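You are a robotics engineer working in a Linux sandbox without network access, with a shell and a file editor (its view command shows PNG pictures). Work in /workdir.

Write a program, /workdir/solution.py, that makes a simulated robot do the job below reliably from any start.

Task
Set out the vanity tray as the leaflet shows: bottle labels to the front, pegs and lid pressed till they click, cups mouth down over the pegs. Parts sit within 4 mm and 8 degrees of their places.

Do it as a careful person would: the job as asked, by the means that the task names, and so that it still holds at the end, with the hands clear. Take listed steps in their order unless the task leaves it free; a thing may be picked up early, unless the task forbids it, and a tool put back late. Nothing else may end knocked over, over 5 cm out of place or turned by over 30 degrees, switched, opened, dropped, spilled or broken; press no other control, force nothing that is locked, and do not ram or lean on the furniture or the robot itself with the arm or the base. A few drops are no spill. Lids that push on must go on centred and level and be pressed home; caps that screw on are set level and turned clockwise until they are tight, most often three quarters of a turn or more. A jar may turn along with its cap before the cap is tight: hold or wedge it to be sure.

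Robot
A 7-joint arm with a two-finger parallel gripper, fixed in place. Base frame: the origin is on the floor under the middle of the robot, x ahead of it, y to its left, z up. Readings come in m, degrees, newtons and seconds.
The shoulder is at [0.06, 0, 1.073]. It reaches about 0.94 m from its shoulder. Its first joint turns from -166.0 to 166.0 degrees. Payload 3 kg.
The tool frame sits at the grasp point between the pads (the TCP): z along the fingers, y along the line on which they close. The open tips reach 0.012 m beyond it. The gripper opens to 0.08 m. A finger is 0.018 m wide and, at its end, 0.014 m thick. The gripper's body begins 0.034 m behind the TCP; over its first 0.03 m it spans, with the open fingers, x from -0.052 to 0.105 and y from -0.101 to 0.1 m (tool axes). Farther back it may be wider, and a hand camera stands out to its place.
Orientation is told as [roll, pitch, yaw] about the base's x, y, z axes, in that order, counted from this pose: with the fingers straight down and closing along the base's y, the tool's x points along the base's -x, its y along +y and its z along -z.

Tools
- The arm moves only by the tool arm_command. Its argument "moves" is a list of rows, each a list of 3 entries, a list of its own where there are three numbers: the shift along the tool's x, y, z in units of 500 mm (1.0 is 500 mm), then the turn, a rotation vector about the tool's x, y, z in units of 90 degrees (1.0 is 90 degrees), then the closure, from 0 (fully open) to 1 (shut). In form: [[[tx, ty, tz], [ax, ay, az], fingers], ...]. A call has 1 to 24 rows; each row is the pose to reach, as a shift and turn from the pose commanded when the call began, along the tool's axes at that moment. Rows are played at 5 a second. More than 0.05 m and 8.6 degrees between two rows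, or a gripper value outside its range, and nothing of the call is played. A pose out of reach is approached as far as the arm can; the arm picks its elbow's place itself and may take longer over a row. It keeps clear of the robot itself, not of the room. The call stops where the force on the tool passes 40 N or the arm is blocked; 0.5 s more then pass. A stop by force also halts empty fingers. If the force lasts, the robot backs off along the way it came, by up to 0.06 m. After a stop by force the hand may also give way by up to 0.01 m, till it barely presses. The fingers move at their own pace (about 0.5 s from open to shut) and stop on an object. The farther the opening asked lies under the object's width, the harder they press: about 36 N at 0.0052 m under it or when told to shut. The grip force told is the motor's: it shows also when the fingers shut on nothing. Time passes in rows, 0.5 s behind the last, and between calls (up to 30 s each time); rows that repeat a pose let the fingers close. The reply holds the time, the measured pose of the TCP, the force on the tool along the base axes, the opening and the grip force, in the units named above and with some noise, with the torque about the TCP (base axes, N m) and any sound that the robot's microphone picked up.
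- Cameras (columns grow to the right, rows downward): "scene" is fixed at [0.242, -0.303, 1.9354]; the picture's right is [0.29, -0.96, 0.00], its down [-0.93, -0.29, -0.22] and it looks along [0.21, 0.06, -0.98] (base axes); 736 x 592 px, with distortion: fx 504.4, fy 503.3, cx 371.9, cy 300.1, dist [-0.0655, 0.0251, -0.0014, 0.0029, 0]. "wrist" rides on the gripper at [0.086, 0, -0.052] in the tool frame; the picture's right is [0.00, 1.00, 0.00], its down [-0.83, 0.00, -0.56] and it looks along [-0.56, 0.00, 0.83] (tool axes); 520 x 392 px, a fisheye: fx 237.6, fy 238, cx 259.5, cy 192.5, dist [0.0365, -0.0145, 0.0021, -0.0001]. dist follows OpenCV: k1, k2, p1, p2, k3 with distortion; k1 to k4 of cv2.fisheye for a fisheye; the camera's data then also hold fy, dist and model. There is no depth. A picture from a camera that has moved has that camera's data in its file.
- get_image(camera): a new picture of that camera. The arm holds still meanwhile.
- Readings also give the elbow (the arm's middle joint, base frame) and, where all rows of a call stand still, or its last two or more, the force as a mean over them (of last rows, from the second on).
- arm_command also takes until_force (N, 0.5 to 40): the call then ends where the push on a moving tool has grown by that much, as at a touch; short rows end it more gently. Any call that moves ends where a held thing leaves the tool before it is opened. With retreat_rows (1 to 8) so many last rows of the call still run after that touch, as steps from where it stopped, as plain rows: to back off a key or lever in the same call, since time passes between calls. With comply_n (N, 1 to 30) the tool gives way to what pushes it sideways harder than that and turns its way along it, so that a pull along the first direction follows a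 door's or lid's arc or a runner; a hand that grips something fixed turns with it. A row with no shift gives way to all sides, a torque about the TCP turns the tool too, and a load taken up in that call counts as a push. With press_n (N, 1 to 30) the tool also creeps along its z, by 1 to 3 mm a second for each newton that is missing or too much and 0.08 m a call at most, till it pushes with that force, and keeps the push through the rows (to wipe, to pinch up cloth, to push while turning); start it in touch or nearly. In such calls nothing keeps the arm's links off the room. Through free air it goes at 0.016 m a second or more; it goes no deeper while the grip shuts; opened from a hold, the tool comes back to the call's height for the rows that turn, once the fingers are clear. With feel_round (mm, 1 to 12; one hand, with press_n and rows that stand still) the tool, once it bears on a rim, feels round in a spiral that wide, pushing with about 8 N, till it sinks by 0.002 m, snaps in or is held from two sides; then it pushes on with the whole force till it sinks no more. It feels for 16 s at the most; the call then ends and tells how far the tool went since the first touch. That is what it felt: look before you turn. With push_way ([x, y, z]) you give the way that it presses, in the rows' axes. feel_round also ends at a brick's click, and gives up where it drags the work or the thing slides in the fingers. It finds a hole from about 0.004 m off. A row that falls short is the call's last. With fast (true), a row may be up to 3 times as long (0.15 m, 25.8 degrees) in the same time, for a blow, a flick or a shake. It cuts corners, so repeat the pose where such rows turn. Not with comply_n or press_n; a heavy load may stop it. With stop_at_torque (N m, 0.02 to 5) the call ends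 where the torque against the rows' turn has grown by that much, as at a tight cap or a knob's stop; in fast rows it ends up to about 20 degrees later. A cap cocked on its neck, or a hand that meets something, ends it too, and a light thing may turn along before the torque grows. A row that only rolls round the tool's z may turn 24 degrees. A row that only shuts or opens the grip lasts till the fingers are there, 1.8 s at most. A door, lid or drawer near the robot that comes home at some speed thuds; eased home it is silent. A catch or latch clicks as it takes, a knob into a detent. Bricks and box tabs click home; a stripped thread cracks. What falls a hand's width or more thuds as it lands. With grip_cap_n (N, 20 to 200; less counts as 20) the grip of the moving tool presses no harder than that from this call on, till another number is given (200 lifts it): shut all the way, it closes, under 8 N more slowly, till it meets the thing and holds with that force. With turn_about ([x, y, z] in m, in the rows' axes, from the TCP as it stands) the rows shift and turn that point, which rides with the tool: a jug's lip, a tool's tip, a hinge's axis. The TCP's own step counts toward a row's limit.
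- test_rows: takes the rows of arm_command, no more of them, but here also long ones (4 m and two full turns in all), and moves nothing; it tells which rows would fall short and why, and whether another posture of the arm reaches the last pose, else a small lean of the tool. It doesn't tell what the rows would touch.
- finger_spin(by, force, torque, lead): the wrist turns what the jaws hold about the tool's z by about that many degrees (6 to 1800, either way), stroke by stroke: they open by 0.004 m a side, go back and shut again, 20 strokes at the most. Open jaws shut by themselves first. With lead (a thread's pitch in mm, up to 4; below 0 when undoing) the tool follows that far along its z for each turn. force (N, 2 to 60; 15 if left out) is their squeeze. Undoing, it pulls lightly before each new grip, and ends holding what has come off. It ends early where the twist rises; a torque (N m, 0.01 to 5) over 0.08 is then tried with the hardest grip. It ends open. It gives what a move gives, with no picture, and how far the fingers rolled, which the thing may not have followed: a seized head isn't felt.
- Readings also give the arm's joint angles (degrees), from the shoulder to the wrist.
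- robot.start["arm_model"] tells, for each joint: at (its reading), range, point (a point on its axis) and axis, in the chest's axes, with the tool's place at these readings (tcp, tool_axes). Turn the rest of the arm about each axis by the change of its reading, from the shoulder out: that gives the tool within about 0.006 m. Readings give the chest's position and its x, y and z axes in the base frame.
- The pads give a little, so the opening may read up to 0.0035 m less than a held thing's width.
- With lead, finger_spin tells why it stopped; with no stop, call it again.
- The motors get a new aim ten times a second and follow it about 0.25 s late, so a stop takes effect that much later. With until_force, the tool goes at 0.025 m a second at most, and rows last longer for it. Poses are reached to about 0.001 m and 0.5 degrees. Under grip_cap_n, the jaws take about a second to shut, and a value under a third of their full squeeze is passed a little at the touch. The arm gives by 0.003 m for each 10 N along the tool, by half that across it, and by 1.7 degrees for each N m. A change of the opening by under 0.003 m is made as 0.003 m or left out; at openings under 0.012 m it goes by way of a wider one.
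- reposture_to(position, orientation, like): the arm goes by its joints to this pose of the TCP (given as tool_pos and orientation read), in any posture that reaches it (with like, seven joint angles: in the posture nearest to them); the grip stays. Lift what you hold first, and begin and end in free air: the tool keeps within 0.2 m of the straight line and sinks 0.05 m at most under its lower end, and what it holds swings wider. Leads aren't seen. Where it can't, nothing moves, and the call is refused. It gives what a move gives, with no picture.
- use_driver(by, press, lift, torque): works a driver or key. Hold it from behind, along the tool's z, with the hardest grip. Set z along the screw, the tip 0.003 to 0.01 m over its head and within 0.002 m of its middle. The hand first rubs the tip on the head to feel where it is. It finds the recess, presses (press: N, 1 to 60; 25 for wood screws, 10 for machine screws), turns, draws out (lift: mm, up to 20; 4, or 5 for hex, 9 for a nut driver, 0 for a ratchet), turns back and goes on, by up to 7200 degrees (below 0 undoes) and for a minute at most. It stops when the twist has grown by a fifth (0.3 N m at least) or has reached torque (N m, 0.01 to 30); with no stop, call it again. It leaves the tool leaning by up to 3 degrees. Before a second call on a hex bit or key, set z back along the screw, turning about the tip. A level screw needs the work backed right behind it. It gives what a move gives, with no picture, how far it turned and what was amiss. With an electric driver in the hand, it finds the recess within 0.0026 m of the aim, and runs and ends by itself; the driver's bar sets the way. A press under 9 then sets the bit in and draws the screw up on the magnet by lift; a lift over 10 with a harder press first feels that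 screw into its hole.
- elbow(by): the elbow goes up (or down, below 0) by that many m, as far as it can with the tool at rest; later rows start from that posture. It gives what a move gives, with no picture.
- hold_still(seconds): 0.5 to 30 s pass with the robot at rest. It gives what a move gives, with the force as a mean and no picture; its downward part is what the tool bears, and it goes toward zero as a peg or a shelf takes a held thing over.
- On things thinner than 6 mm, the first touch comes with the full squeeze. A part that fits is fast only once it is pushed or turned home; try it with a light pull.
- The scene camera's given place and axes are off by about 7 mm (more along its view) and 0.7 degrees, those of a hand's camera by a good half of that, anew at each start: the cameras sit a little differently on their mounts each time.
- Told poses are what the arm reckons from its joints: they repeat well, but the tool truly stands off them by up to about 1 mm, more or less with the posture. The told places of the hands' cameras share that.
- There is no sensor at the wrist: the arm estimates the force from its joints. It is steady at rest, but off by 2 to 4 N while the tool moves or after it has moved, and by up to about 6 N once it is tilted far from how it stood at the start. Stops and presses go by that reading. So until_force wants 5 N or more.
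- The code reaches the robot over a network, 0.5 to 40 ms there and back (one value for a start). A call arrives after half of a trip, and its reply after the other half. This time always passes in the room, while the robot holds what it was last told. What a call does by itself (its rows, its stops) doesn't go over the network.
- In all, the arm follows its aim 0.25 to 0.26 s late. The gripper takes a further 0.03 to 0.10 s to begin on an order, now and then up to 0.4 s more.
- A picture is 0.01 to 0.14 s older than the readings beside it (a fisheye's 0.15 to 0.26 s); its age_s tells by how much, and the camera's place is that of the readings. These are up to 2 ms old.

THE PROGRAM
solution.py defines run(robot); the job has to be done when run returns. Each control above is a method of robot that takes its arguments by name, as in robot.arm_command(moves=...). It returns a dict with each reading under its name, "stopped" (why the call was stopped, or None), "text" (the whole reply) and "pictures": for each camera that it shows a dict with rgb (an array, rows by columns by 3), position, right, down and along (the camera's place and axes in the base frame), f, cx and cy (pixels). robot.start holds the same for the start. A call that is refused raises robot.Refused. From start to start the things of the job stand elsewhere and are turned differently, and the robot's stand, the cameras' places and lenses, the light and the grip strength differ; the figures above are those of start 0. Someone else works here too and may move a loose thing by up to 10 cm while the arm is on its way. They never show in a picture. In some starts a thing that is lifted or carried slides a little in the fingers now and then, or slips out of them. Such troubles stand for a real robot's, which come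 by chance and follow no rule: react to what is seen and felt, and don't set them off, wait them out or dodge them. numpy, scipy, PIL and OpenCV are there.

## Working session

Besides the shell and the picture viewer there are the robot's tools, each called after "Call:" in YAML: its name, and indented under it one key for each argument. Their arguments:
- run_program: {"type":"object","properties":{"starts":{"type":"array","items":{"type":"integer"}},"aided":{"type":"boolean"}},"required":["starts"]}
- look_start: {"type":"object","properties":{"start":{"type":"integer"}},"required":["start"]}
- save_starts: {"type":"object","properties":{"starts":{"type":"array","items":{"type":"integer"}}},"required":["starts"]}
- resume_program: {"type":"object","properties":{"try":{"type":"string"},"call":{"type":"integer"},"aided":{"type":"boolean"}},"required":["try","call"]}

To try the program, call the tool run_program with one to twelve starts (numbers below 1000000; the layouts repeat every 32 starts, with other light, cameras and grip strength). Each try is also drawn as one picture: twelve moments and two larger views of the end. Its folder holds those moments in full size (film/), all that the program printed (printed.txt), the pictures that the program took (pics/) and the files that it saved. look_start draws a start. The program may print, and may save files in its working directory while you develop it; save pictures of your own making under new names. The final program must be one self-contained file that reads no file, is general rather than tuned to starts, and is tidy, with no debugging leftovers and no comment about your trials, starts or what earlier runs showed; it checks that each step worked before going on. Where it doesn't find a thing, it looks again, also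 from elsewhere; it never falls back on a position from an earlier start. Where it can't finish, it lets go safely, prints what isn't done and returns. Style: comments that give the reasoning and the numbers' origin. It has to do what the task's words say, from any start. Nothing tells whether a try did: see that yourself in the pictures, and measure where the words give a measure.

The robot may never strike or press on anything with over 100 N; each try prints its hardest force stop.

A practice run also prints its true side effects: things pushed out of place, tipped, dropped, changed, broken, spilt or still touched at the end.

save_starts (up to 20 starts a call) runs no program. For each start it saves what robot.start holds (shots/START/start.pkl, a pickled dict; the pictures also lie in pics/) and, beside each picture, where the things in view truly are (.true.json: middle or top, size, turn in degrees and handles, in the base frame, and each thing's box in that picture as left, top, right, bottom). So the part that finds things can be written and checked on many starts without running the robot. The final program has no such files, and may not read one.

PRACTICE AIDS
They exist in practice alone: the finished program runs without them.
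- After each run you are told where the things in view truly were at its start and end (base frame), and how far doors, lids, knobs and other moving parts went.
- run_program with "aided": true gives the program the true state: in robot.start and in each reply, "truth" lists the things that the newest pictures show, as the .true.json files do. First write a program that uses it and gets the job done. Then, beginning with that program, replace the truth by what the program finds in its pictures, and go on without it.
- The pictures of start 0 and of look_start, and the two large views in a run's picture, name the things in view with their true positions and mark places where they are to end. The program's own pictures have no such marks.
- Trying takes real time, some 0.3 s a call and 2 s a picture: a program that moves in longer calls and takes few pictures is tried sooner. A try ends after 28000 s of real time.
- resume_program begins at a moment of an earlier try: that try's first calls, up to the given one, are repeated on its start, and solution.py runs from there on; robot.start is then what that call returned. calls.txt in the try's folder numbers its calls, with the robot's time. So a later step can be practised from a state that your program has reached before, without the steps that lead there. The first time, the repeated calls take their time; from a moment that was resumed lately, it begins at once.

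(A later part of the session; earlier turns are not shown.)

View /tmp/a.png

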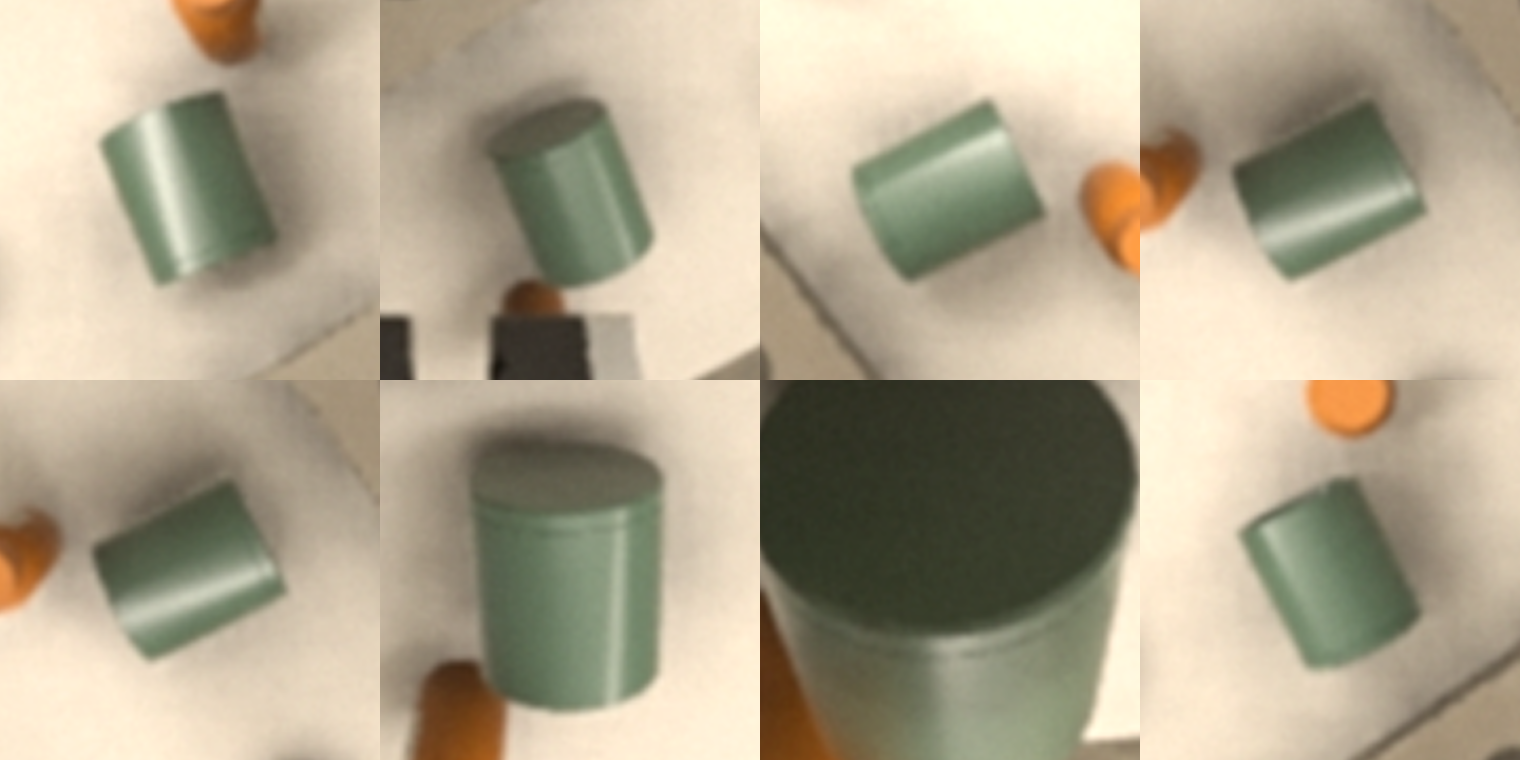

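```bash
cd /workdir && wc -l src/*.py && cat src/f_plan.py
```

```text
   223 src/a_geom.py
   160 src/b_view.py
   272 src/c_parts.py
   455 src/d_find.py
   236 src/e_arm.py
   376 src/f_plan.py
   572 src/g_job.py
    11 src/z_run.py
  2305 total


# ----------------------------------------------------------------------------------------------
# Keeping clear of things
# ----------------------------------------------------------------------------------------------

HAND_SKIN = hand_shape(spare=3).skin(9 * MM)
FINGER_SKIN = finger_shape(2 * MM).skin(4 * MM)


def gripper_skin(opening):
    spread = np.sign(FINGER_SKIN) * [0, opening / 2 - MM, 0]
    return np.vstack([HAND_SKIN, FINGER_SKIN + spread])


class Terrain:
    """The height of whatever stands on the counter. The hand only ever goes up and down between
    things, so a pose is free, with the whole way down to it, if the hand stays over this surface."""

    CELL = 2 * MM
    ORIGIN = np.array([-0.4, -1.2])
    MARGINS = (2, 4, 8, 14, 24)     # mm to the side

    def __init__(self, things, floor):
        self.height = np.full((900, 1200), floor, np.float32)
        for shape, T in things:
            corners = transform(T, shape.corners())
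            (i0, j0), (i1, j1) = self.cells(corners.min(0) - 2 * MM), self.cells(corners.max(0) + 4 * MM)
            i, j = np.mgrid[i0:i1, j0:j1]
            top = corners[:, 2].max() + 0.01
            sky = np.stack([i * self.CELL + self.ORIGIN[0], j * self.CELL + self.ORIGIN[1],
                            np.full(i.shape, top)], -1).reshape(-1, 3)
            drop = shape.entry(transform(inverse(T), sky), transform(inverse(T), sky - UP), 0.5 * MM)
            self.height[i0:i1, j0:j1] = np.maximum(self.height[i0:i1, j0:j1], top - drop.reshape(i.shape))
        self.widened = {}

    def cells(self, points):
        index = np.rint((points[..., :2] - self.ORIGIN) / self.CELL).astype(int)
        return index[..., 0].clip(0, 899), index[..., 1].clip(0, 1199)

    def surface(self, margin):
        """The heights, with everything wider by margin (mm) on all sides."""
        if margin not in self.widened:
            disc = cv2.getStructuringElement(cv2.MORPH_ELLIPSE, (abs(margin) + 1,) * 2)
            self.widened[margin] = (cv2.dilate if margin > 0 else cv2.erode)(self.height, disc)
        return self.widened[margin]

    def headroom(self, points, margin):
        """For each set of points: how far it is above everything within margin (mm) of it."""
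        return (points[..., 2] - self.surface(margin)[self.cells(points)]).min(-1)

    def bears(self, kind, T):
        """Whether a thing can rest at T: it sinks into nothing, and is propped on all sides of its middle."""
        skin = transform(T, kind.shape.skin(7 * MM))
        feet = skin[self.headroom(skin[:, None], 6) < 6 * MM] - kind.middle(T)
        return self.headroom(skin, -6) > -6 * MM and (feet @ circle(1, 0, sides=8).T > -4 * MM).any(0).all()

    def margin(self, points):
        """For each set of points: the widest of the margins (mm) that it keeps, or 0."""
        kept, free = np.zeros(len(points)), np.arange(len(points))
        for margin in self.MARGINS:
            free = free[self.headroom(points[free], margin) > 0.5 * MM]
            kept[free] = margin
        return kept


def carried(tools, points):
    """Points of the tool frame, for each of many tool poses."""
    return points @ tools[:, :3, :3].transpose(0, 2, 1) + tools[:, None, :3, 3]


def over(thing, tool, opening):
    """The tool raised till all of the hand is well over the thing's top."""
    top = transform(thing.pose, thing.kind.shape.corners())[:, 2].max()
    lowest = transform(tool, gripper_skin(opening))[:, 2].min()
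    return shifted(tool, max(top + 0.018 - lowest, 0.02) * UP)


def plan_route(chain, terrain, start, joints, goal, skin, lowest=0.0):
    """Tool poses from start to goal that keep the skin points over everything, or None.

    The tool swings round the shoulder, so that the first joint does most of the work. Where that
    is out of reach, it is first drawn in to where the arm is most nimble, and turned there. Where it
    can't rise over its neighbours at either end, it slips out between them."""
    end_joints, reached = chain.solve(goal[None])
    if not reached[0]:
        return None
    a, b = (np.array([*chain.polar(T[:3, 3]), T[2, 3], *tool_angles(T)]) for T in (start, goal))
    # Of the two ways round, take the one that the last joint's range allows.
    turn = (b[0] - a[0]) - (end_joints[0, 6] - joints[6])
    b[3] = a[3] + turn + wrap(b[3] - a[3] - turn)
    for slip, radius in product((False, True), (None, 0.62, 0.5, 0.7)):
        stations = [a, b]
        if radius:
            stations[1:1] = [np.array([s[0], radius, *s[2:]]) for s in (a, b)]
        course = [a]
        for p, q in zip(stations, stations[1:]):
            length = np.hypot((q[0] - p[0]) * max(p[1], q[1]), q[1] - p[1])
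            rows = int(max(length / 0.043, np.linalg.norm(q[3:] - p[3:]) / (7.8 * DEG))) + 1
            course += list(np.linspace(p, q, 3 * rows + 1)[1:])     # three checks to a row
        tools = np.array([pose([chain.shoulder[0] + r * np.cos(bearing),
                                chain.shoulder[1] + r * np.sin(bearing), z], tool_axes(*angles))
                          for bearing, r, z, *angles in course])
        points = carried(tools, skin)
        short = 0.025 - terrain.headroom(points, 24)
        if slip:
            away = np.minimum(*(np.linalg.norm((points - end)[..., :2], axis=2).max(1) for end in points[[0, -1]]))
            for margin in (14, 8, 4, 2):
                short[away < 6 * margin * MM] = 0.018 - terrain.headroom(points[away < 6 * margin * MM], margin)
        for _ in range(3):
            need = np.maximum(tools[:, 2, 3] + short, max(min(a[2], b[2]), lowest))
            need[[0, -1]] = np.maximum(need[[0, -1]], [a[2], b[2]])
            need = cv2.dilate(need[None], np.ones((1, 7)))[0]
            # Up once and down once, and no higher than it takes.
            tools[:, 2, 3] = np.minimum(np.maximum.accumulate(need),
                                        np.maximum.accumulate(need[::-1])[::-1])
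            way, reached = chain.solve(tools, spare=np.arange(len(tools)) > 2)
            short = np.maximum((0.01 if slip else 0.025) - terrain.headroom(chain.wrist_points(way), 14 if slip else 24), 0)
            if short.max() < MM:
                break
        reached[:3] |= tools[0, 2, 3] < a[2] + 5 * MM       # where it is, it can be
        if reached.all() and short.max() < MM and np.abs(np.diff(way[3:, 6])).max(initial=0) < 1:
            # The arm lags behind its rows; it waits a row at either corner, so as not to cut it.
            return [tools[0], *tools[::3], tools[-1], goal]
    return None


# ----------------------------------------------------------------------------------------------
# Choosing grips
# ----------------------------------------------------------------------------------------------

@dataclass(eq=False)
class Grip:
    tool: np.ndarray    # in the part's frame
    hold: Hold
    cost: float

    @property
    def opening(self):
        return (self.hold.width + 2 * self.hold.spare) * MM


@cache
def grips_of(kind):
    grips = []
    for hold in kind.holds:
        for tilt in np.radians(hold.tilts):
            # The tips end 12 mm beyond the TCP and are 18 mm wide.
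            z = hold.tips + 12 * np.cos(tilt) + 9 * abs(np.sin(tilt))
            for off in {0, -hold.slack, hold.slack}:
                grips += [Grip(upright(hold.x * MM, 0, z * MM, yaw * DEG) @ pose((off * MM, 0, 0), tool_axes(0, tilt)),
                               hold, hold.cost + abs(tilt / (18 * DEG)) ** 1.5 + 2 * bool(off))
                          for yaw in hold.yaws]
    return grips


def grips_lying(kind, T, terrain):
    """Grips across a part that lies at T. One with the hand tilted far towards the part's top can
    stand it up, which tilts the hand as far the other way."""
    closing = unit(np.cross(UP, T[:3, 2])) if kind.shape.cones else min(T[:3, :2].T, key=lambda axis: abs(axis[2]))
    up = unit(UP - closing[2] * closing)
    axes = np.stack([np.cross(closing, up), closing, up], 1)
    itself, grips = Terrain([(kind.shape, T)], 0), []
    for waist in kind.waists:
        middle = transform(T, waist * MM * UP)
        outside = transform(inverse(T), (middle + 0.1 * closing)[None])
        width = 200 * (1 - kind.shape.entry(outside, waist * MM * UP[None], 0)[0])
        # What stands well is first stood on the counter, and then seated with a proper grip.
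        hold = Hold(width, 0, spare=8 if kind is DISPENSER else 6, final=kind.wobble > 0)
        for yaw, tilt in product((0, np.pi), np.radians(range(-64, 65, 4))):
            grip = Grip(pose(middle, axes @ tool_axes(yaw, tilt)), hold, 0)
            # The hand stays off everything, but the tips' lowest corner must get under the part's middle.
            skin = transform(grip.tool, gripper_skin(grip.opening))
            rise = max(1.2 * MM - min(terrain.headroom(skin, 4), itself.headroom(skin, 2)), 0)
            bite = (12 * np.cos(tilt) + 9 * abs(np.sin(tilt))) * MM - rise
            if bite > (-1.5 if kind is SIGN else 3) * MM:
                grips.append(Grip(inverse(T) @ shifted(grip.tool, rise * UP), hold, (rise / (6 * MM)) ** 2 + abs(tilt)))
    return grips


def grips_at(kind, T, terrain):
    return grips_lying(kind, T, terrain) if lying(T) else grips_of(kind)


@dataclass
class Move:
    """One carry: into the part's seat, or else aside."""
    cost: float
    thing: Thing = None
    grip: Grip = None
    place: Place = None


NO_MOVE = Move(np.inf)


class Planner:
    """Weighs the ways in which one part can be taken and set down. A cost of 1 is about as bad as
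    a hand tilted by 18 degrees or passing within 8 mm of something."""

    CROWDING = {24: 0, 14: 0.3, 8: 1, 4: 2.5, 2: 6, 0: np.inf}  # the cost of each margin (mm)

    def __init__(self, arm, world, thing, ignore=()):
        self.arm, self.chain, self.world, self.thing = arm, arm.chain, world, thing
        self.terrain = world.terrain(thing, *ignore)
        self.grips = [grip for grip in grips_at(thing.kind, thing.pose, self.terrain)
                      if not any(np.allclose(grip.tool, failed.tool, atol=2 * MM) for failed in thing.failed)]
        self.seats = [seat.pose for seat in world.seats(thing)]

    def costs(self, grips, poses):
        """How awkward each grip is with the part at each pose; inf where it can't be done."""
        costs = np.full((len(grips), len(poses)), np.inf)
        tools = (np.array(poses) @ np.reshape([grip.tool for grip in grips], (-1, 1, 4, 4))).reshape(-1, 4, 4)
        openings = np.repeat([grip.opening for grip in grips], len(poses))
        for opening in set(openings):
            # Round parts bring the hand to the same pose in many ways.
            index = np.flatnonzero(openings == opening)
            _, first, same = np.unique(tools[index].round(4) + 0.0, axis=0,
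                                       return_index=True, return_inverse=True)
            batches = np.array_split(tools[index[first]], len(first) // 200 + 1)
            costs.flat[index] = np.concatenate([self.tool_costs(b, opening) for b in batches])[same.ravel()]
        return costs

    def tool_costs(self, tools, opening):
        margins = self.terrain.margin(carried(tools, gripper_skin(opening)))
        tilts = np.degrees(np.arccos(-tools[:, 2, 2].clip(-1, 1)))      # of the hand as it is, lying parts too
        costs = np.array([self.CROWDING[margin] for margin in margins]) + np.where(tilts < 76, (tilts / 55) ** 6, np.inf)
        free = np.flatnonzero(np.isfinite(costs))
        if len(free):
            joints, reached = self.chain.solve(tools[free])
            reached &= self.chain.solve(pose(0.05 * UP) @ tools[free])[1]       # to lift it
            wrist = self.chain.wrist_points(joints)
            costs[free[~reached | (self.terrain.headroom(wrist, 8) < 4 * MM)]] = np.inf
            # Corrections need room in the joints: mind a nearly stretched or tightly folded elbow.
            elbow = joints[:, 3] / DEG
            costs[free] += (np.maximum(0, 52 - elbow) / 9) ** 2 + np.maximum(0, elbow - 150) / 4
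        return costs

    def own_costs(self, grips, T):
        """Each grip's own cost; inf if with the part at T the hand would meet the part itself."""
        itself = Terrain([(self.thing.kind.shape, T)], 0)
        return np.array([grip.cost if itself.headroom(transform(T @ grip.tool, gripper_skin(grip.opening)), 2) > 0
                         else np.inf for grip in grips])

    def leaving(self, grips, goals):
        """How awkward each grip is with the part at each of these goals, which differ only in place and turn."""
        return self.costs(grips, goals) + np.where(np.isfinite(self.own_costs(grips, goals[0])), 0, np.inf)[:, None]

    def seating_with(self, grips):
        costs = np.full((len(grips), len(self.seats)), np.inf)
        final = np.flatnonzero([grip.hold.final for grip in grips])
        costs[final] = self.leaving([grips[i] for i in final], self.seats)
        return costs

    @cached_property
    def taking(self):
        return self.costs(self.grips, [self.thing.pose])[:, 0] + self.own_costs(self.grips, self.thing.pose)

    @cached_property
    def seating(self):
        return self.seating_with(self.grips)

    def load(self, grip):
        """The skin of the hand with the part in it."""
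        part = transform(inverse(grip.tool), self.thing.kind.shape.skin(7 * MM))
        return np.vstack([gripper_skin(grip.opening), part])

    def cheapest(self, costs, grips, goals):
        """Of a table of costs by grip and goal, the least one for which there are ways, too."""
        arm, chain, costs, terrain = self.arm, self.chain, costs.copy(), self.world.terrain()
        for _ in range(20):
            if not np.isfinite(costs).any():
                break
            i, j = np.unravel_index(costs.argmin(), costs.shape)
            grip = grips[i]
            start, goal = self.thing.pose @ grip.tool, goals[j] @ grip.tool
            if not plan_route(chain, terrain, arm.tool, arm.joints, over(self.thing, start, grip.opening),
                              gripper_skin(grip.opening)):
                costs[i] = np.inf
            elif not plan_route(chain, self.terrain, start, chain.solve(start[None])[0][0], goal, self.load(grip)):
                costs[i, j] = np.inf
            else:
                return costs[i, j], grip, j
        return np.inf, None, 0

    def direct(self):
        cost, grip, j = self.cheapest(self.taking[:, None] + self.seating, self.grips, self.seats)
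        return Move(cost, self.thing, grip, self.world.seats(self.thing)[j])

    def spots(self, places, rest):
        return [upright(*place, self.world.counter, yaw) @ rest for place in places for yaw in np.arange(12) * 30 * DEG]

    def aside(self, places, rest=np.eye(4)):
        """To one of these places, resting so, and turned so that the next carry is easy."""
        kind = self.thing.kind
        if not len(places):
            return NO_MOVE
        spots = self.spots(places, rest)
        again = grips_at(kind, spots[0], Terrain([], self.world.counter))
        onward = self.seating_with(again).min(1)
        if lying(rest):
            stood = self.leaving(again, self.spots(places, np.eye(4))).min(1)
            onward = np.minimum(onward, stood + kind.wobble + 4)
        onward += self.own_costs(again, spots[0])
        second = onward.argsort()[:16]
        # If the seat is hemmed in for now, any turn will do for a part that is to stand.
        later = (self.costs([again[i] for i in second], spots) + onward[second, None]).min(
            0, initial=np.inf if lying(rest) else 20)
        # Standing a part up leaves so few of the grips that all must be tried.
        first = np.flatnonzero(np.isfinite(self.taking)) if lying(self.thing.pose) else self.taking.argsort()[:8]
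        grips = [self.grips[i] for i in first]
        cost, grip, j = self.cheapest(self.taking[first, None] + self.leaving(grips, spots) + later, grips, spots)
        return Move(cost + (0 if lying(rest) else kind.wobble), self.thing, grip, Place(spots[j]))

    def free_places(self, shun=(), rest=np.eye(4)):
        """Roomy places within easy reach, where the counter is sure to be: amid the things as found."""
        size = np.linalg.norm(transform(rest, self.thing.kind.shape.corners())[:, :2], axis=1).max()
        places = np.mgrid[-0.2:1:0.015, -1:1:0.015].reshape(2, -1).T
        places = places[self.world.extent.find_simplex(places) >= 0]
        low, tall = (cv2.distanceTransform((self.terrain.height < self.world.counter + height).astype(np.uint8),
                                           cv2.DIST_L2, 3)[self.terrain.cells(places)] * Terrain.CELL
                     for height in (2 * MM, 40 * MM))
        merit = np.minimum(tall, 0.12) - 0.5 * np.maximum(np.abs(self.chain.polar(places)[1] - 0.57) - 0.1, 0)
        for point in shun:
            merit -= np.maximum(0.22 - np.linalg.norm(places - point[:2], axis=1), 0)
        merit[low < size + 12 * MM] = -np.inf
        chosen = []
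        while len(chosen) < 4 and np.isfinite(merit.max()):
            chosen.append(places[merit.argmax()])
            merit[np.linalg.norm(places - chosen[-1], axis=1) < 0.09] = -np.inf
        return chosen

    def rescue(self):
        """For a part that has fallen over: straight to its seat, or stood up, or else laid where there is room."""
        kind, T = self.thing.kind, self.thing.pose
        move = min(self.direct(), self.aside(self.free_places()), key=lambda move: move.cost)
        if np.isinf(move.cost) and kind.lies:
            # Of the ways in which it can lie, the one that has the same side up.
            rest = max((kind.resting(tip, spin + turn) for tip, spin in kind.lies
                        for turn in (range(0, 360, 2) if kind.shape.cones else (0, 180))),
                       key=lambda rest: rest[2, :3] @ T[2, :3])
            move = self.aside(self.free_places(rest=rest), rest)
        return move

    def ease(self):
        return self.taking.min(initial=np.inf) + (0 if lying(self.thing.pose) else self.seating.min())


def next_move(arm, world, thing):
    """The next carry on the way to having this part seated: straight there if that is easy enough,
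    else to a place where it can be taken anew, or else of another part that is in the way."""
    planner = Planner(arm, world, thing)
    move = planner.rescue() if lying(thing.pose) else planner.direct()
    if move.cost < (np.inf if lying(thing.pose) else 8):
        return move
    if np.isfinite(planner.ease()) and not lying(thing.pose):
        aside = planner.aside(planner.free_places())
        move = aside if aside.cost + 4 < move.cost else move
    if move.cost < 14:
        return move
    ends = [thing.pose[:3, 3], planner.seats[0][:3, 3]]
    loose = [other for other in world.things.values() if other is not thing and other.seat
             and other.pose is not None and not other.seated and np.isfinite(other.kind.wobble)]
    # Imagine all loose parts gone, then put back those that do no harm, the farthest first.
    loose.sort(key=lambda other: -np.linalg.norm(other.pose[:3, 3] - ends, axis=1).min())
    limit = Planner(arm, world, thing, loose).ease() + 3
    for other in list(loose) if planner.ease() > limit else []:
        rest = [each for each in loose if each is not other]
        if Planner(arm, world, thing, rest).ease() <= limit:
            loose = rest
    for other in reversed(loose) if planner.ease() > limit else []:
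        clearing = Planner(arm, world, other)
        cleared = clearing.aside(clearing.free_places(shun=ends))
        if np.isfinite(cleared.cost):
            return cleared
    return move
```

```bash
cd /workdir && cat src/g_job.py src/z_run.py dev/hook.py
```

```text
# ----------------------------------------------------------------------------------------------
# The job
# ----------------------------------------------------------------------------------------------

@dataclass
class Load:
    """The part in the fingers."""
    thing: Thing
    grip: Grip
    pose: np.ndarray    # in the tool frame
    width: float        # the opening that was read once it was gripped
    origin: Place
    taken_at: np.ndarray

    @property
    def edge_on(self):
        """Whether the camera sees no more of it than a thin edge."""
        return self.grip.hold.width < 5

    def skin(self):
        return transform(self.pose, self.thing.kind.shape.skin(7 * MM))

    def as_seen(self, step):
        """Its pose in the tool frame after a shift and a turn, and wider between the pads by a share."""
        squash = (self.width / MM + 1) / self.grip.hold.width if self.thing.kind.dent else 1
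        return stepped(step) @ np.diag([1, squash + step[6], 1, 1]) @ self.pose

    def fit(self, views, others, reaches, start=(0, 0, 0), slack=1.0):
        """Fits it to pictures: (support, pose). It starts so far (mm) along the pads and down
        between them, and turned by so many degrees."""
        kind = self.thing.kind
        along, sink, turn = start
        start = np.array([*(along * MM * np.eye(3)[0] - sink * MM * views[0].tool[2, :3]), 0, turn * DEG, 0, 0])
        # The pads give a little. What is held by one end droops, and what came out of a holder may
        # have leant in it. Rounded edges make it look narrower, which must not pass for distance.
        sigma = [0.8 * MM * slack, 0.4 * MM, 0.6 * MM * slack, (1 if self.grip.hold.x else 0.3) * DEG,
                 (0.8 if self.thing.home else 0.4) * DEG * slack, 0.3 * DEG,
                 (2 if kind.dent else 0.5) * MM / np.ptp(transform(self.pose, kind.shape.corners())[:, 1])]
        fit = fit_edges(kind.shape, lambda step: [(view, view.camera, view.tool @ self.as_seen(start + step))
                                                  for view in views], sigma, reaches, others)
        return fit.support, stepped(start + fit.step) @ self.pose

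    def fit_slid(self, views, others, alongs=(0,), sinks=(0,), turns=(0,), slack=3):
        """The best fit among these ways in which it can have slid between the pads."""
        return max((self.fit(views, others, (4, 3, 2, 2), start, slack) for start in product(alongs, sinks, turns)),
                   key=lambda fit: fit[0])


SINKS = range(0, 24, 4)     # mm; a part that has slid farther is no longer between the pads


class Job:
    def __init__(self, robot):
        self.arm = Arm(robot)
        self.world = World()
        self.load = None
        self.astray = []        # things that are not where they were thought to be
        self.cleared = []       # things that only seemed so, for the way the hand looked at them

    # Getting about ---------------------------------------------------------------------------

    def check_load(self, look=False):
        """Raises trouble if the fingers have lost their load."""
        arm, load = self.arm, self.load
        if load is None:
            return
        if load.thing.kind.dent:    # so light a grip hardly shows in the readings
            there = not (look or arm.alarmed) or load.fit_slid([arm.look()], self.world.obstacles(), sinks=SINKS)[0] > 0.35
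        else:
            there = arm.width > 0.6 * load.width and arm.state["gripper_force"] > 5
        if not there:
            # It has fallen to the counter, or on to what stands there, somewhere under the hand.
            T = arm.tool @ load.pose
            self.world.put(load.thing, upright(*T[:2, 3], self.world.counter, yaw_of(T)))
            self.load = self.world.carried = None
            load.thing.label = 0
            self.astray.append(load.thing)
            raise Trouble(f"the {load.thing.name} slipped out of the fingers")

    def move(self, poses, **options):
        arm = self.arm
        for _ in range(3):
            arrived = arm.follow(poses, **options)
            self.check_load()
            if arrived:
                return
            if arm.state["stopped"] and not arm.alarmed:
                break
            poses = poses[np.argmin([gap(arm.tool, T)[0] for T in poses]):]
        raise Trouble(f"the arm did not get there ({arm.state['stopped'] or 'out of reach'})")

    def route(self, goal):
        """A way to the goal. A load is carried low, so as not to fall far. The empty hand goes high
        if it can, over things that someone may have moved meanwhile."""
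        arm, terrain = self.arm, self.world.terrain()
        skin = gripper_skin(max(arm.width, arm.opening))
        if self.load:
            return plan_route(arm.chain, terrain, arm.tool, arm.joints, goal, np.vstack([skin, self.load.skin()]))
        return (plan_route(arm.chain, terrain, arm.tool, arm.joints, goal, skin, goal[2, 3])
                or plan_route(arm.chain, terrain, arm.tool, arm.joints, goal, skin))

    def travel(self, goal):
        route = self.route(goal)
        if route is None:
            raise Trouble("there is no way to get there")
        self.move(route[:-1])
        self.arm.tidy_posture()     # here it still has room all round
        self.check_load()
        if gap(self.arm.aimed, goal)[0] > 3 * MM:
            self.move([goal])

    def fly(self, position, yaw, tilt):
        """Takes a picture from high over everything; yaw counts from the bearing."""
        arm = self.arm
        bearing, radius = arm.chain.polar(np.array(position))
        for radius in np.clip(radius, 0.40, 0.74) + np.array([0, -0.05, 0.05, -0.1, 0.1, -0.16]):
            place = arm.chain.shoulder[:2] + radius * np.array([np.cos(bearing), np.sin(bearing)])
            route = self.route(pose([*place, position[2]], tool_axes(bearing + yaw * DEG, tilt * DEG)))
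            if route:
                arm.follow(route)
                arm.tidy_posture()
                break
        return arm.look()

    def lower(self, goal, marks=(), force=6):
        """Goes straight down to the goal till it touches; tells how far it stopped short.

        A stop takes effect a quarter of a second late, so it crawls near the marks: the heights
        over the goal at which a touch is to be expected."""
        arm, marks = self.arm, list(marks)
        for _ in range(5):
            before, heights = arm.tool, [max(arm.aimed[2, 3] - goal[2, 3], MM)]
            while heights[-1] > 0:
                near = any(-3 * MM < heights[-1] - mark < 6 * MM for mark in marks)
                heights.append(max(heights[-1] - (1.2 if near else 4) * MM, 0))
            arrived = arm.follow([shifted(goal, height * UP) for height in heights[1:]], until_force=force)
            self.check_load()
            # The force reading jumps by some newtons as the arm sets off, so a stop is a touch
            # only if a second try gets no farther.
            if arrived or before[2, 3] - arm.tool[2, 3] < 0.8 * MM:
                break
            marks.append(arm.tool[2, 3] - goal[2, 3])
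        return arm.tool[2, 3] - goal[2, 3]

    # Surveying -------------------------------------------------------------------------------

    def find_tray(self):
        self.arm.follow([self.arm.raised(1.12 - self.arm.tool[2, 3])])
        tray = self.world.tray
        for bearing in np.radians([20, -20, 55, -55, 0]):
            out = np.array([np.cos(bearing), np.sin(bearing)])
            view = self.fly((*(self.arm.chain.shoulder[:2] + 0.52 * out), 1.14), 0, -10)
            search = Search([view], upright(*0.5 * out, COUNTER, bearing), (1.0, 1.2), 5 * MM)
            for T in search.candidates(tray, 3):
                T, fit = fit_pose(TRAY.shape, T, [view], [0.01, 0.01, 0.01, 0.01, 0.01, 0.05], (5, 3, 2))
                if fit.support > 0.6 and fit.count > 250:
                    tray.pose = upright(*T[:2, 3], COUNTER, yaw_of(T))
                    return view
        raise Trouble("the tray is nowhere to be seen")

    def calibrate(self, views, doubt):
        """Finds how the hand camera really sits, and the tray, from pictures taken all round it.
        The camera is turned about the pads, and shifted by about doubt at most."""
        def placing(step):
            mount = pose(PAD_TIPS) @ stepped(step) @ pose(-PAD_TIPS) @ self.arm.mount
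            return [(view, view.tool @ mount, nudged(start, step[6:])) for view in views]

        start = self.world.tray.pose
        sigma = [doubt] * 3 + [0.5 * DEG] * 3 + [0.01, 0.01, 2 * MM, 0, 0, 2 * DEG]     # the tray lies flat
        fit = fit_edges(TRAY.shape, placing, sigma, (12, 9, 6, 4, 3, 2, 2))
        for view, camera, tray in placing(fit.step):
            view.camera = camera
        self.arm.mount = inverse(view.tool) @ camera
        self.world.tray.pose, self.world.counter = tray, tray[2, 3]
        note("calibrated", round(fit.support, 3), 1000 * (place_by_pads(views) - self.arm.mount[:3, 3]))

    def sweep(self, turn=0, height=0.34):
        """Pictures of the counter all round the tray."""
        stations = [(0.44, 0, 175, -22), (0.22, 0.02, 175, -22), (-0.2, 0.1, 175, -22), (-0.42, 0.08, 175, -22),
                    (-0.44, -0.12, 0, -15), (-0.22, -0.16, 0, -15), (0.2, -0.16, 0, -15), (0.44, -0.14, 0, -15)]
        return [self.fly(transform(self.world.tray.pose, (x, y, height)), yaw + turn, tilt)
                for x, y, yaw, tilt in stations]

    def survey(self):
        world = self.world
        views = [self.find_tray()]
        over = transform(world.tray.pose, (0, -0.04, 0.29))
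        views += [self.fly(over, yaw, tilt) for yaw, tilt in ((-85, 0), (0, 18), (0, -25), (90, 0), (175, 0))]
        self.calibrate(views, 5 * MM)
        # From afar a shift of the camera looks much like a turn; the pads, close by, tell them apart.
        self.arm.mount[:3, 3] = place_by_pads(views)
        self.calibrate(views, 0)
        views += self.sweep()
        world.take_stock(views)
        if len(world.standing()) < len(world.things):
            world.take_stock(views + self.sweep(turn=-80, height=0.31))
        world.extent = Delaunay([thing.pose[:2, 3] for thing in world.standing()])

    def look_round(self, thing, near):
        """Seeks a thing about this pose, from two sides or four: (sighting, pictures)."""
        views = []
        for yaws in ((0, 180), (90, -90)):
            views += [self.fly((*thing.kind.middle(near)[:2], self.world.counter + 0.29), yaw, -22) for yaw in yaws]
            sighting = self.world.search_round(thing, near, views)
            note(f"   relocate {thing.name} {sighting.rating:.2f}", sighting.pose is not None and (sighting.pose[:3, 3] - near[:3, 3]) * 1000, 0 if sighting.pose is None else round(lean_of(sighting.pose) / DEG))
            # What lies may be propped on something, which takes pictures from all sides to tell.
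            if sighting.rating > (SURE if sighting.host else PLAIN) and lean_of(sighting.pose) < 5 * DEG:
                break
        return sighting, views

    def seek(self, thing):
        """Looks for a thing that is not where it was: near there, and unless it is plain to see
        there, all over the counter. If it is nowhere, it is left without a pose."""
        world, near, best, views = self.world, thing.pose, Sighting(), []
        if near is None and thing.home and world.home(thing).host.pose is not None:
            near = world.home(thing).pose
        if near is not None:
            best, views = self.look_round(thing, near)
        if best.rating < (SURE if best.host else PLAIN):
            afar = world.search_for(thing, world.whole_counter(views + self.sweep(-40, 0.31), thing), groups=3)
            note(f"   afar {afar.rating:.2f}")
            if afar.rating > max(best.rating - 0.1, GONE) and (best.rating < SURE or gap(afar.pose, best.pose)[0] > 0.1):
                best, views = max((best, views), self.look_round(thing, afar.pose), key=lambda pair: pair[0].rating)
        if best.rating > SURE:
            world.accept(thing, best, views)
        else:
            thing.pose, thing.host, thing.seated = None, None, False

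    # Taking ----------------------------------------------------------------------------------

    def approach(self, move):
        """Comes down over the part; tells whether all is still as the move was planned for."""
        thing, world, arm, planned = move.thing, self.world, self.arm, move.thing.pose
        arm.opening = move.grip.opening
        hover = over(thing, planned @ move.grip.tool, arm.opening)
        high = shifted(hover, max(world.counter + 0.24 - hover[2, 3], 0.03) * UP)
        views = []
        if self.route(high):
            self.travel(high)
            views.append(arm.look())
            loose = [other for other in world.standing(*self.cleared) if not other.host]
            self.astray += world.missing(loose, views[0])
            if self.astray:
                return False
            self.move([hover])
        else:
            self.travel(hover)
        views.append(arm.look())
        # It may have been moved since the first picture.
        latest = world.refine(thing, thing.pose, views[-1:])[1]
        note(f"  latest {latest:.2f}")
        if latest < FOUND and not thing.host and thing not in self.cleared:
            self.astray.append(thing)
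            return False
        guesses, doubt = [thing.pose], 3 * MM
        if thing.kind is SIGN and thing.host:   # edge on it shows little; its slot tells more
            T, rating = world.refine(thing.host, thing.host.pose, views)
            note(f"  holder {rating:.2f}", 1000 * (T[:3, 3] - thing.host.pose[:3, 3]))
            if rating > FOUND:
                world.put(thing.host, T)
                guesses, doubt = [thing.pose] + caught(SIGN, world.home(thing)), 0.2 * MM
        T, rating = world.best(thing, guesses, views, doubt)
        note(f"  hover {rating:.2f}", 1000 * (T[:3, 3] - planned[:3, 3]), round(wrap(yaw_of(T) - yaw_of(planned)) / DEG, 1))
        if len(thing.kind.alike) > 1:
            turned = [T @ upright(0, 0, 0, turn * DEG) for turn in thing.kind.alike]
            counts = [sum(view.confirms(thing.kind.shape, each, world.obstacles(thing)) for view in views)
                      for each in turned]
            note(f"  alike {counts[0]:.0f} {max(counts):.0f} {np.median(counts):.0f}", thing.kind.alike[np.argmax(counts)])
            if max(counts) > counts[0] + 8:
                T, rating = world.refine(thing, turned[np.argmax(counts)], views)
        if rating < FOUND:
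            self.astray.append(thing)
            return False
        world.put(thing, T)
        world.read_label(thing, views)
        distance, angle = gap(planned, thing.pose)
        return distance < 4 * MM and angle < 9 * DEG

    def take(self, move):
        thing, arm, grip, kind = move.thing, self.arm, move.grip, move.thing.kind
        tool = thing.pose @ grip.tool
< truncated lines 284-399 >
...e felt.
        if height < -2.4 * MM and not load.thing.kind.dent:
            height = self.lower(shifted(home, -0.013 * UP), marks=(0.004, 0.01)) - 0.013
        note("  lowered", 1000 * offset[:2], 1000 * (arm.tool - home)[:3, 3], "of", place.depth * 1000, arm.state["ft_force"], _n())
        if not (load.thing.clicks and place.host and place.host.name == load.thing.seat[0]):
            return height if height > (3 * MM if place.snug(load.thing.kind) else 0.022) else 0
        if not arm.clicked:
            # The arm gives by some millimetres for each 10 N, so it is sent well past the seat.
            arm.follow([arm.raised(-0.022)], stride=1.1 * MM, until_force=22)
            note("  pushed", arm.clicked, 1000 * (arm.tool - home)[:3, 3], arm.state["ft_force"])
        if not arm.clicked:
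            arm.feel_round(force=25, spiral=5)
            note("  pressed", arm.clicked, 1000 * (arm.tool - home)[:3, 3], arm.state["ft_force"], arm.state["stopped"])
        return 0 if arm.clicked else max(height, place.depth)

    def prop(self):
        """Leans the sign on the back wall of its slot; tells its pose there.

        Upright on its thin foot it tips at the least jolt, by the 10 degrees that the slot allows."""
        arm, load = self.arm, self.load
        rim = pose((0, 0, load.thing.depth * MM))
        leaning = arm.tool @ load.pose @ rim @ stepped([0, 1.8 * MM, 0, -2 * DEG, 0, 0]) @ inverse(rim)
        tool = leaning @ inverse(load.pose)
        self.move([arm.raised(2 * MM), shifted(tool, 2 * MM * UP)], stride=2 * MM)
        self.lower(shifted(tool, -2 * MM * UP), marks=(2 * MM,))
        return leaning

    def release(self, T):
        """Lets go of the part, which is now at T, and lifts the hand off it."""
        load, arm = self.load, self.arm
        self.world.put(load.thing, T)
        self.load = self.world.carried = None
        arm.set_opening(load.grip.opening)
        self.move([over(load.thing, arm.aimed, arm.opening)], stride=0.012)

    def set_down(self, place):
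        thing, arm = self.load.thing, self.arm
        self.travel(self.clear_of(self.aim(place), 0.04))
        # The pockets leave about 1 mm of play. If the part lands on a rim twice, try all round,
        # first along the pads, where the pictures tell least.
        ring = circle(1, 0, sides=8)[[0, 4, 2, 6, 1, 5, 3, 7]] @ rotation(tool_angles(arm.tool)[0] * UP).T
        offsets = np.vstack([np.zeros((2, 3)), -1.4 * ring, -2.6 * ring]) * MM
        height = 0
        for count, offset in enumerate(offsets if place.snug(thing.kind) else offsets[:1]):
            # If it was not the rim that stopped it, it has slid in the fingers.
            slid = count > 0 and abs(height - place.depth) > 3 * MM
            if slid or count in (0, 1, 4, 10):
                self.line_up(place, landed=count > 0 or lying(self.load.origin.pose), feel=slid)
            height = self.insert(place, offset)
            if not height:
                break
            over_rim = self.aim(place)[2, 3] + place.depth + 6 * MM
            self.move([arm.raised(max(over_rim - arm.tool[2, 3], 6 * MM))], stride=0.012)
        else:
            raise Trouble(f"the {thing.name} does not go in")
        thing.host, thing.clicked = place.host, arm.clicked
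        self.release(self.prop() if thing.kind is SIGN and place.host else place.pose)
        self.confirm(thing, place)

    def confirm(self, thing, place):
        """Looks whether the part has stayed as it was set; if it seems not, from other sides too."""
        world, views = self.world, [self.arm.look()]
        for yaw in (90, -90, None):
            T, rating = world.refine(thing, thing.pose, views, 1.5 * MM)
            askew, rival = world.best(thing, caught(thing.kind, place), views, 1.5 * MM)
            note(f"  after {rating:.2f} rival {rival:.2f}", 1000 * (T[:3, 3] - place.pose[:3, 3]), round(gap(T, place.pose)[1] / DEG, 1))
            if rating > max(rival + 0.06, FOUND) or yaw is None:
                break
            views.append(self.fly(place.pose[:3, 3] + 0.25 * UP, yaw, -22))
        if thing.kind is BOTTLE and place.host:
            turn = label_turn(thing, [(views[0], T)], world.obstacles(thing))
            note("  label after", turn and round(turn / DEG))
            if turn and abs(turn) > 9 * DEG:    # from up here it is read to within 6 degrees
                T = T @ upright(0, 0, 0, turn)
        world.put(thing, T if rating >= rival else askew)
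        thing.seated = max(rating, rival) > GONE and world.in_seat(thing)
        if max(rating, rival) <= GONE:
            self.astray.append(thing)

    def recover(self):
        """After trouble: puts back what is still in the fingers, and lifts the hand clear."""
        if self.load:
            load = self.load
            # Back where it was; on the counter, so turned that the hand is as it was when it took it.
            back = load.taken_at @ load.pose
            back = back if lying(back) else upright(*load.origin.pose[:3, 3], yaw_of(back))
            try:
                self.set_down(load.origin if load.origin.host else Place(back))
            except Trouble as trouble:
                print(f"While putting the {load.thing.name} back: {trouble}.")
        self.let_go()

    def let_go(self):
        """Lowers what is in the fingers on to whatever is under it, opens, and lifts the hand clear."""
        arm, world = self.arm, self.world
        if self.load:
            thing = self.load.thing
            try:
                self.lower(arm.raised(world.counter - transform(arm.tool, self.load.skin())[:, 2].min()))
                self.astray.append(thing)
                self.release(arm.tool @ self.load.pose)
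            except Trouble as trouble:
                print(f"While letting go of the {thing.name}: {trouble}.")
        arm.set_opening(min(max(arm.opening, arm.width + 8 * MM), FULL_OPENING))
        arm.follow([arm.raised(max(world.counter + 0.22 - arm.tool[2, 3], 0))], stride=0.02)

    # The whole -------------------------------------------------------------------------------

    def round_up(self):
        """Finds the things that have gone astray, holders first, since their contents go with them."""
        astray, self.astray = self.astray, []
        for thing in self.world.things.values():
            if thing in astray or any(other.host is thing and not other.seated for other in astray):
                self.seek(thing)
                if thing.pose is not None:
                    self.cleared.append(thing)
                    thing.seated = bool(thing.seat) and self.world.in_seat(thing)

    def see_to(self, thing):
        """Gets one part into its seat."""
        troubles = 0
        for _ in range(16):
            move = NO_MOVE
            try:
                if thing.pose is None:
                    self.astray.append(thing)
                self.round_up()
                if thing.pose is None:
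                    print(f"The {thing.name} is nowhere to be seen.")
                    note("TROUBLE lost", thing.name)
                    return
                if thing.seated:
                    return
                move = next_move(self.arm, self.world, thing)
                if np.isinf(move.cost):
                    print(f"There is no way to take the {thing.name} and set it in.")
                    note("TROUBLE no way", thing.name)
                    return
                note(move.thing.name, "seat" if move.place.host else "ASIDE", "cost %.1f" % move.cost, "w", move.grip.hold.width, (tool_angles(move.grip.tool)[:2] / DEG).round(), "call", _n())
                if self.approach(move):
                    self.take(move)
                    self.set_down(move.place)
            except Trouble as trouble:
                print(f"{thing.name}: {trouble}.")
                note("TROUBLE", trouble, _n())
                self.recover()
                if move.grip:
                    move.thing.failed += (move.grip,)
                troubles += 1
                if troubles == 5:
                    return

    def inspect(self):
        """Looks the tray over; what does not show in its seat any more is sought."""
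        world = self.world
        for x in (-0.13, 0.13):
            view = self.fly(transform(world.tray.pose, (x, -0.03, 0.27)), 0, -5)
            self.astray += world.missing([thing for thing in world.standing() if thing.seated], view)
        self.round_up()

    def work(self):
        """Goes through the leaflet, and once more for whatever is left."""
        self.survey()
        things = self.world.things
        parts = [thing for thing in things.values() if thing.seat]
        for _ in range(2):
            for part in parts:
                needed = things[part.covers or part.seat[0]]
                if not part.seated and (needed.seated or needed is self.world.tray):
                    part.failed = ()
                    self.see_to(part)
            self.inspect()
            if all(part.seated for part in parts):
                break


def run(robot):
    job = Job(robot)
    try:
        job.work()
    except Trouble as trouble:
        print(f"Giving up: {trouble}.")
        job.let_go()
    left = [thing.name for thing in job.world.things.values() if thing.seat and not thing.seated]
    print("Not done: " + ", ".join(left) + "." if left else "The tray is set out.")


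# ---- development logging (never in the final file)
import time as _time
_T = {}
import pickle as _pickle, traceback as _tb, base64 as _b64
_LOG = {"pics": [], "calls": [], "states": {}}
_STATE = None
_ONLY = []
_DROP = []
_DROPPING = []
#STATE
_TN={'caddy':'amenity caddy','dispenser':'hand wash dispenser','yellow carton':'shower cap carton','pink carton':'cotton bud carton','teal kit':'teal dental kit','orange kit':'orange dental kit','soap':'lavender soap','shampoo':'shampoo miniature','shower gel':'shower gel miniature','body lotion':'body lotion miniature','left cup':'rinse cup','right cup':'rinse cup','dish':'china soap dish','conditioner':'conditioner miniature','jar':'cotton pad jar','comb':'comb carton','sign':'welcome sign','left peg':'cup peg','right peg':'cup peg','lid':'wooden jar lid'}
_BASE = _STATE["call"] if _STATE else 0
def _n(): return _BASE + len(_LOG["calls"])
class _Spy:
    def __init__(s, r): s.r = r; s.start = _STATE["start"] if _STATE else r.start; s.Refused = r.Refused
    def __getattr__(s, n):
        def call(**kw):
            if len(_LOG["calls"]) > 1300 + 100 * _DROPS or sum(x.startswith("TROUBLE") for x in _NOTES) > 7 + 2 * _DROPS: raise SystemError("dev guard")
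            dropping = n == "arm_command" and _DROPPING and _DROPPING.pop()
            if dropping:
                rows = kw["moves"]; k = min(int(np.random.default_rng(_n()).integers(4, 17)), len(rows) - 5)
                wide = max(1 - (_JOB[0].arm.width + 0.012) / 0.08, 0)
                kw = dict(moves=rows[:k] + [[r[0], r[1], wide] for r in (rows[k], rows[k + 1], rows[k + 2], rows[k + 2])] + [rows[k + 2]] * 4)
            _t0 = _time.time(); out = getattr(s.r, n)(**kw); _e = _T.setdefault(n, [0, 0.0]); _e[0] += 1; _e[1] += _time.time() - _t0; out['wall'] = _time.time() - _t0
            if dropping: out["stopped"] = "DROPPED in row %d: the held thing left the tool" % k; note("   at", out["tool_pos"])
            j = _JOB[0]
            if n == "get_image":
                _LOG["pics"].append(dict(width=j.arm.width, tool=j.arm.tool, truth=out.get("truth"), call=_n() + 1, camera=kw["camera"],
                    poses={k: t.pose for k, t in j.world.things.items()}, holding=j.load and j.load.thing.name, held=j.load and j.load.pose))
            _LOG["calls"].append((n, kw, {k: v for k, v in out.items() if k not in ("pictures", "truth")}))
            if out.get("heard"): note("   HEARD", out["heard"], "call", _n())
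            if out.get("stopped") and "as much as was asked" not in out["stopped"] and "bears again" not in out["stopped"]: note("   STOPPED", out["stopped"][:70], "call", _n())
            return out
        return call
_JOB = []
_init = Job.__init__
def _init2(self, robot):
    _JOB.append(self); _init(self, robot)
    if _STATE:
        self.arm.state, self.arm.opening, self.arm.mount = _STATE["arm"]
        self.world.counter = _STATE["counter"]; self.world.extent = Delaunay(_STATE["extent"])
        for k, (p, host, seated, label) in _STATE["things"].items():
            t = self.world.things[k]; t.pose, t.host, t.seated, t.label = p, host and self.world.things[host], seated, label
        self.survey = lambda: None
Job.__init__ = _init2
_see = Job.see_to
def _see2(self, thing):
    if not thing.seated:
        w, a = self.world, self.arm
        st = {k: v for k, v in a.robot.start.items() if k not in ("pictures", "truth")}
        st["pictures"] = {"wrist": {k: v for k, v in a.robot.start["pictures"]["wrist"].items() if k != "rgb"}}
        _LOG["states"].setdefault(thing.name, dict(call=_n(), start=st, arm=({k: v for k, v in a.state.items() if k not in ("pictures", "truth")}, a.opening, a.mount),
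            counter=w.counter, extent=w.extent.points, things={k: (t.pose, t.host and t.host.name, t.seated, t.label) for k, t in w.things.items()}))
    if _ONLY and thing.name not in _ONLY: return
    _see(self, thing)
Job.see_to = _see2
_DROPS = len(_DROP)
_follow, _travel = Arm.follow, Job.travel
def _travel2(self, goal):
    if self.load and self.load.thing.name in _DROP:
        _DROP.remove(self.load.thing.name); _DROPPING.append(True)
    _travel(self, goal)
Job.travel = _travel2
_relocate = World.relocate
def _relocate2(self, thing, views):
    found = _relocate(self, thing, views)
    mid = transform(thing.pose, thing.kind.shape.corners().mean(0) * [0, 0, 0] + thing.kind.shape.corners()[:, 2].max() / 2 * UP)
    for t in _LOG["pics"][-1]["truth"] or []:
        if t["name"] == _TN.get(thing.name) and "centre" in t: note("   TRUTH", thing.name, t["centre"], "tilt", t["tilt"], "yaw", t["yaw"], t["foot_top_z"], "err", 1000 * (mid - t["centre"]) if found else None, "lean", round(lean_of(thing.pose) / DEG))
    return found
World.relocate = _relocate2
_run = run
def run(robot):
    np.set_printoptions(precision=1, suppress=True, linewidth=200)
    _t0 = _time.time()
    try:
        _run(_Spy(robot))
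    except Exception:
        print(_tb.format_exc()); raise
    finally:
        note('TIMES', round(_time.time() - _t0), 'cpu', round(_time.process_time()), {k: (v[0], round(v[1])) for k, v in _T.items()})
        j = _JOB[0]
        _LOG.update(base=_BASE, mount=j.arm.mount, tray=j.world.tray.pose, counter=j.world.counter, start={k: v for k, v in j.arm.robot.start.items() if k != "pictures"},
                    end={k: (t.pose, t.seated) for k, t in j.world.things.items()})
        _pickle.dump(_LOG, open("log.pkl", "wb"))

_NOTES = []
def note(*w):
    _NOTES.append(" ".join(str(x) for x in w)); open("notes.txt", "w").write("\n".join(_NOTES) + "\n")
```

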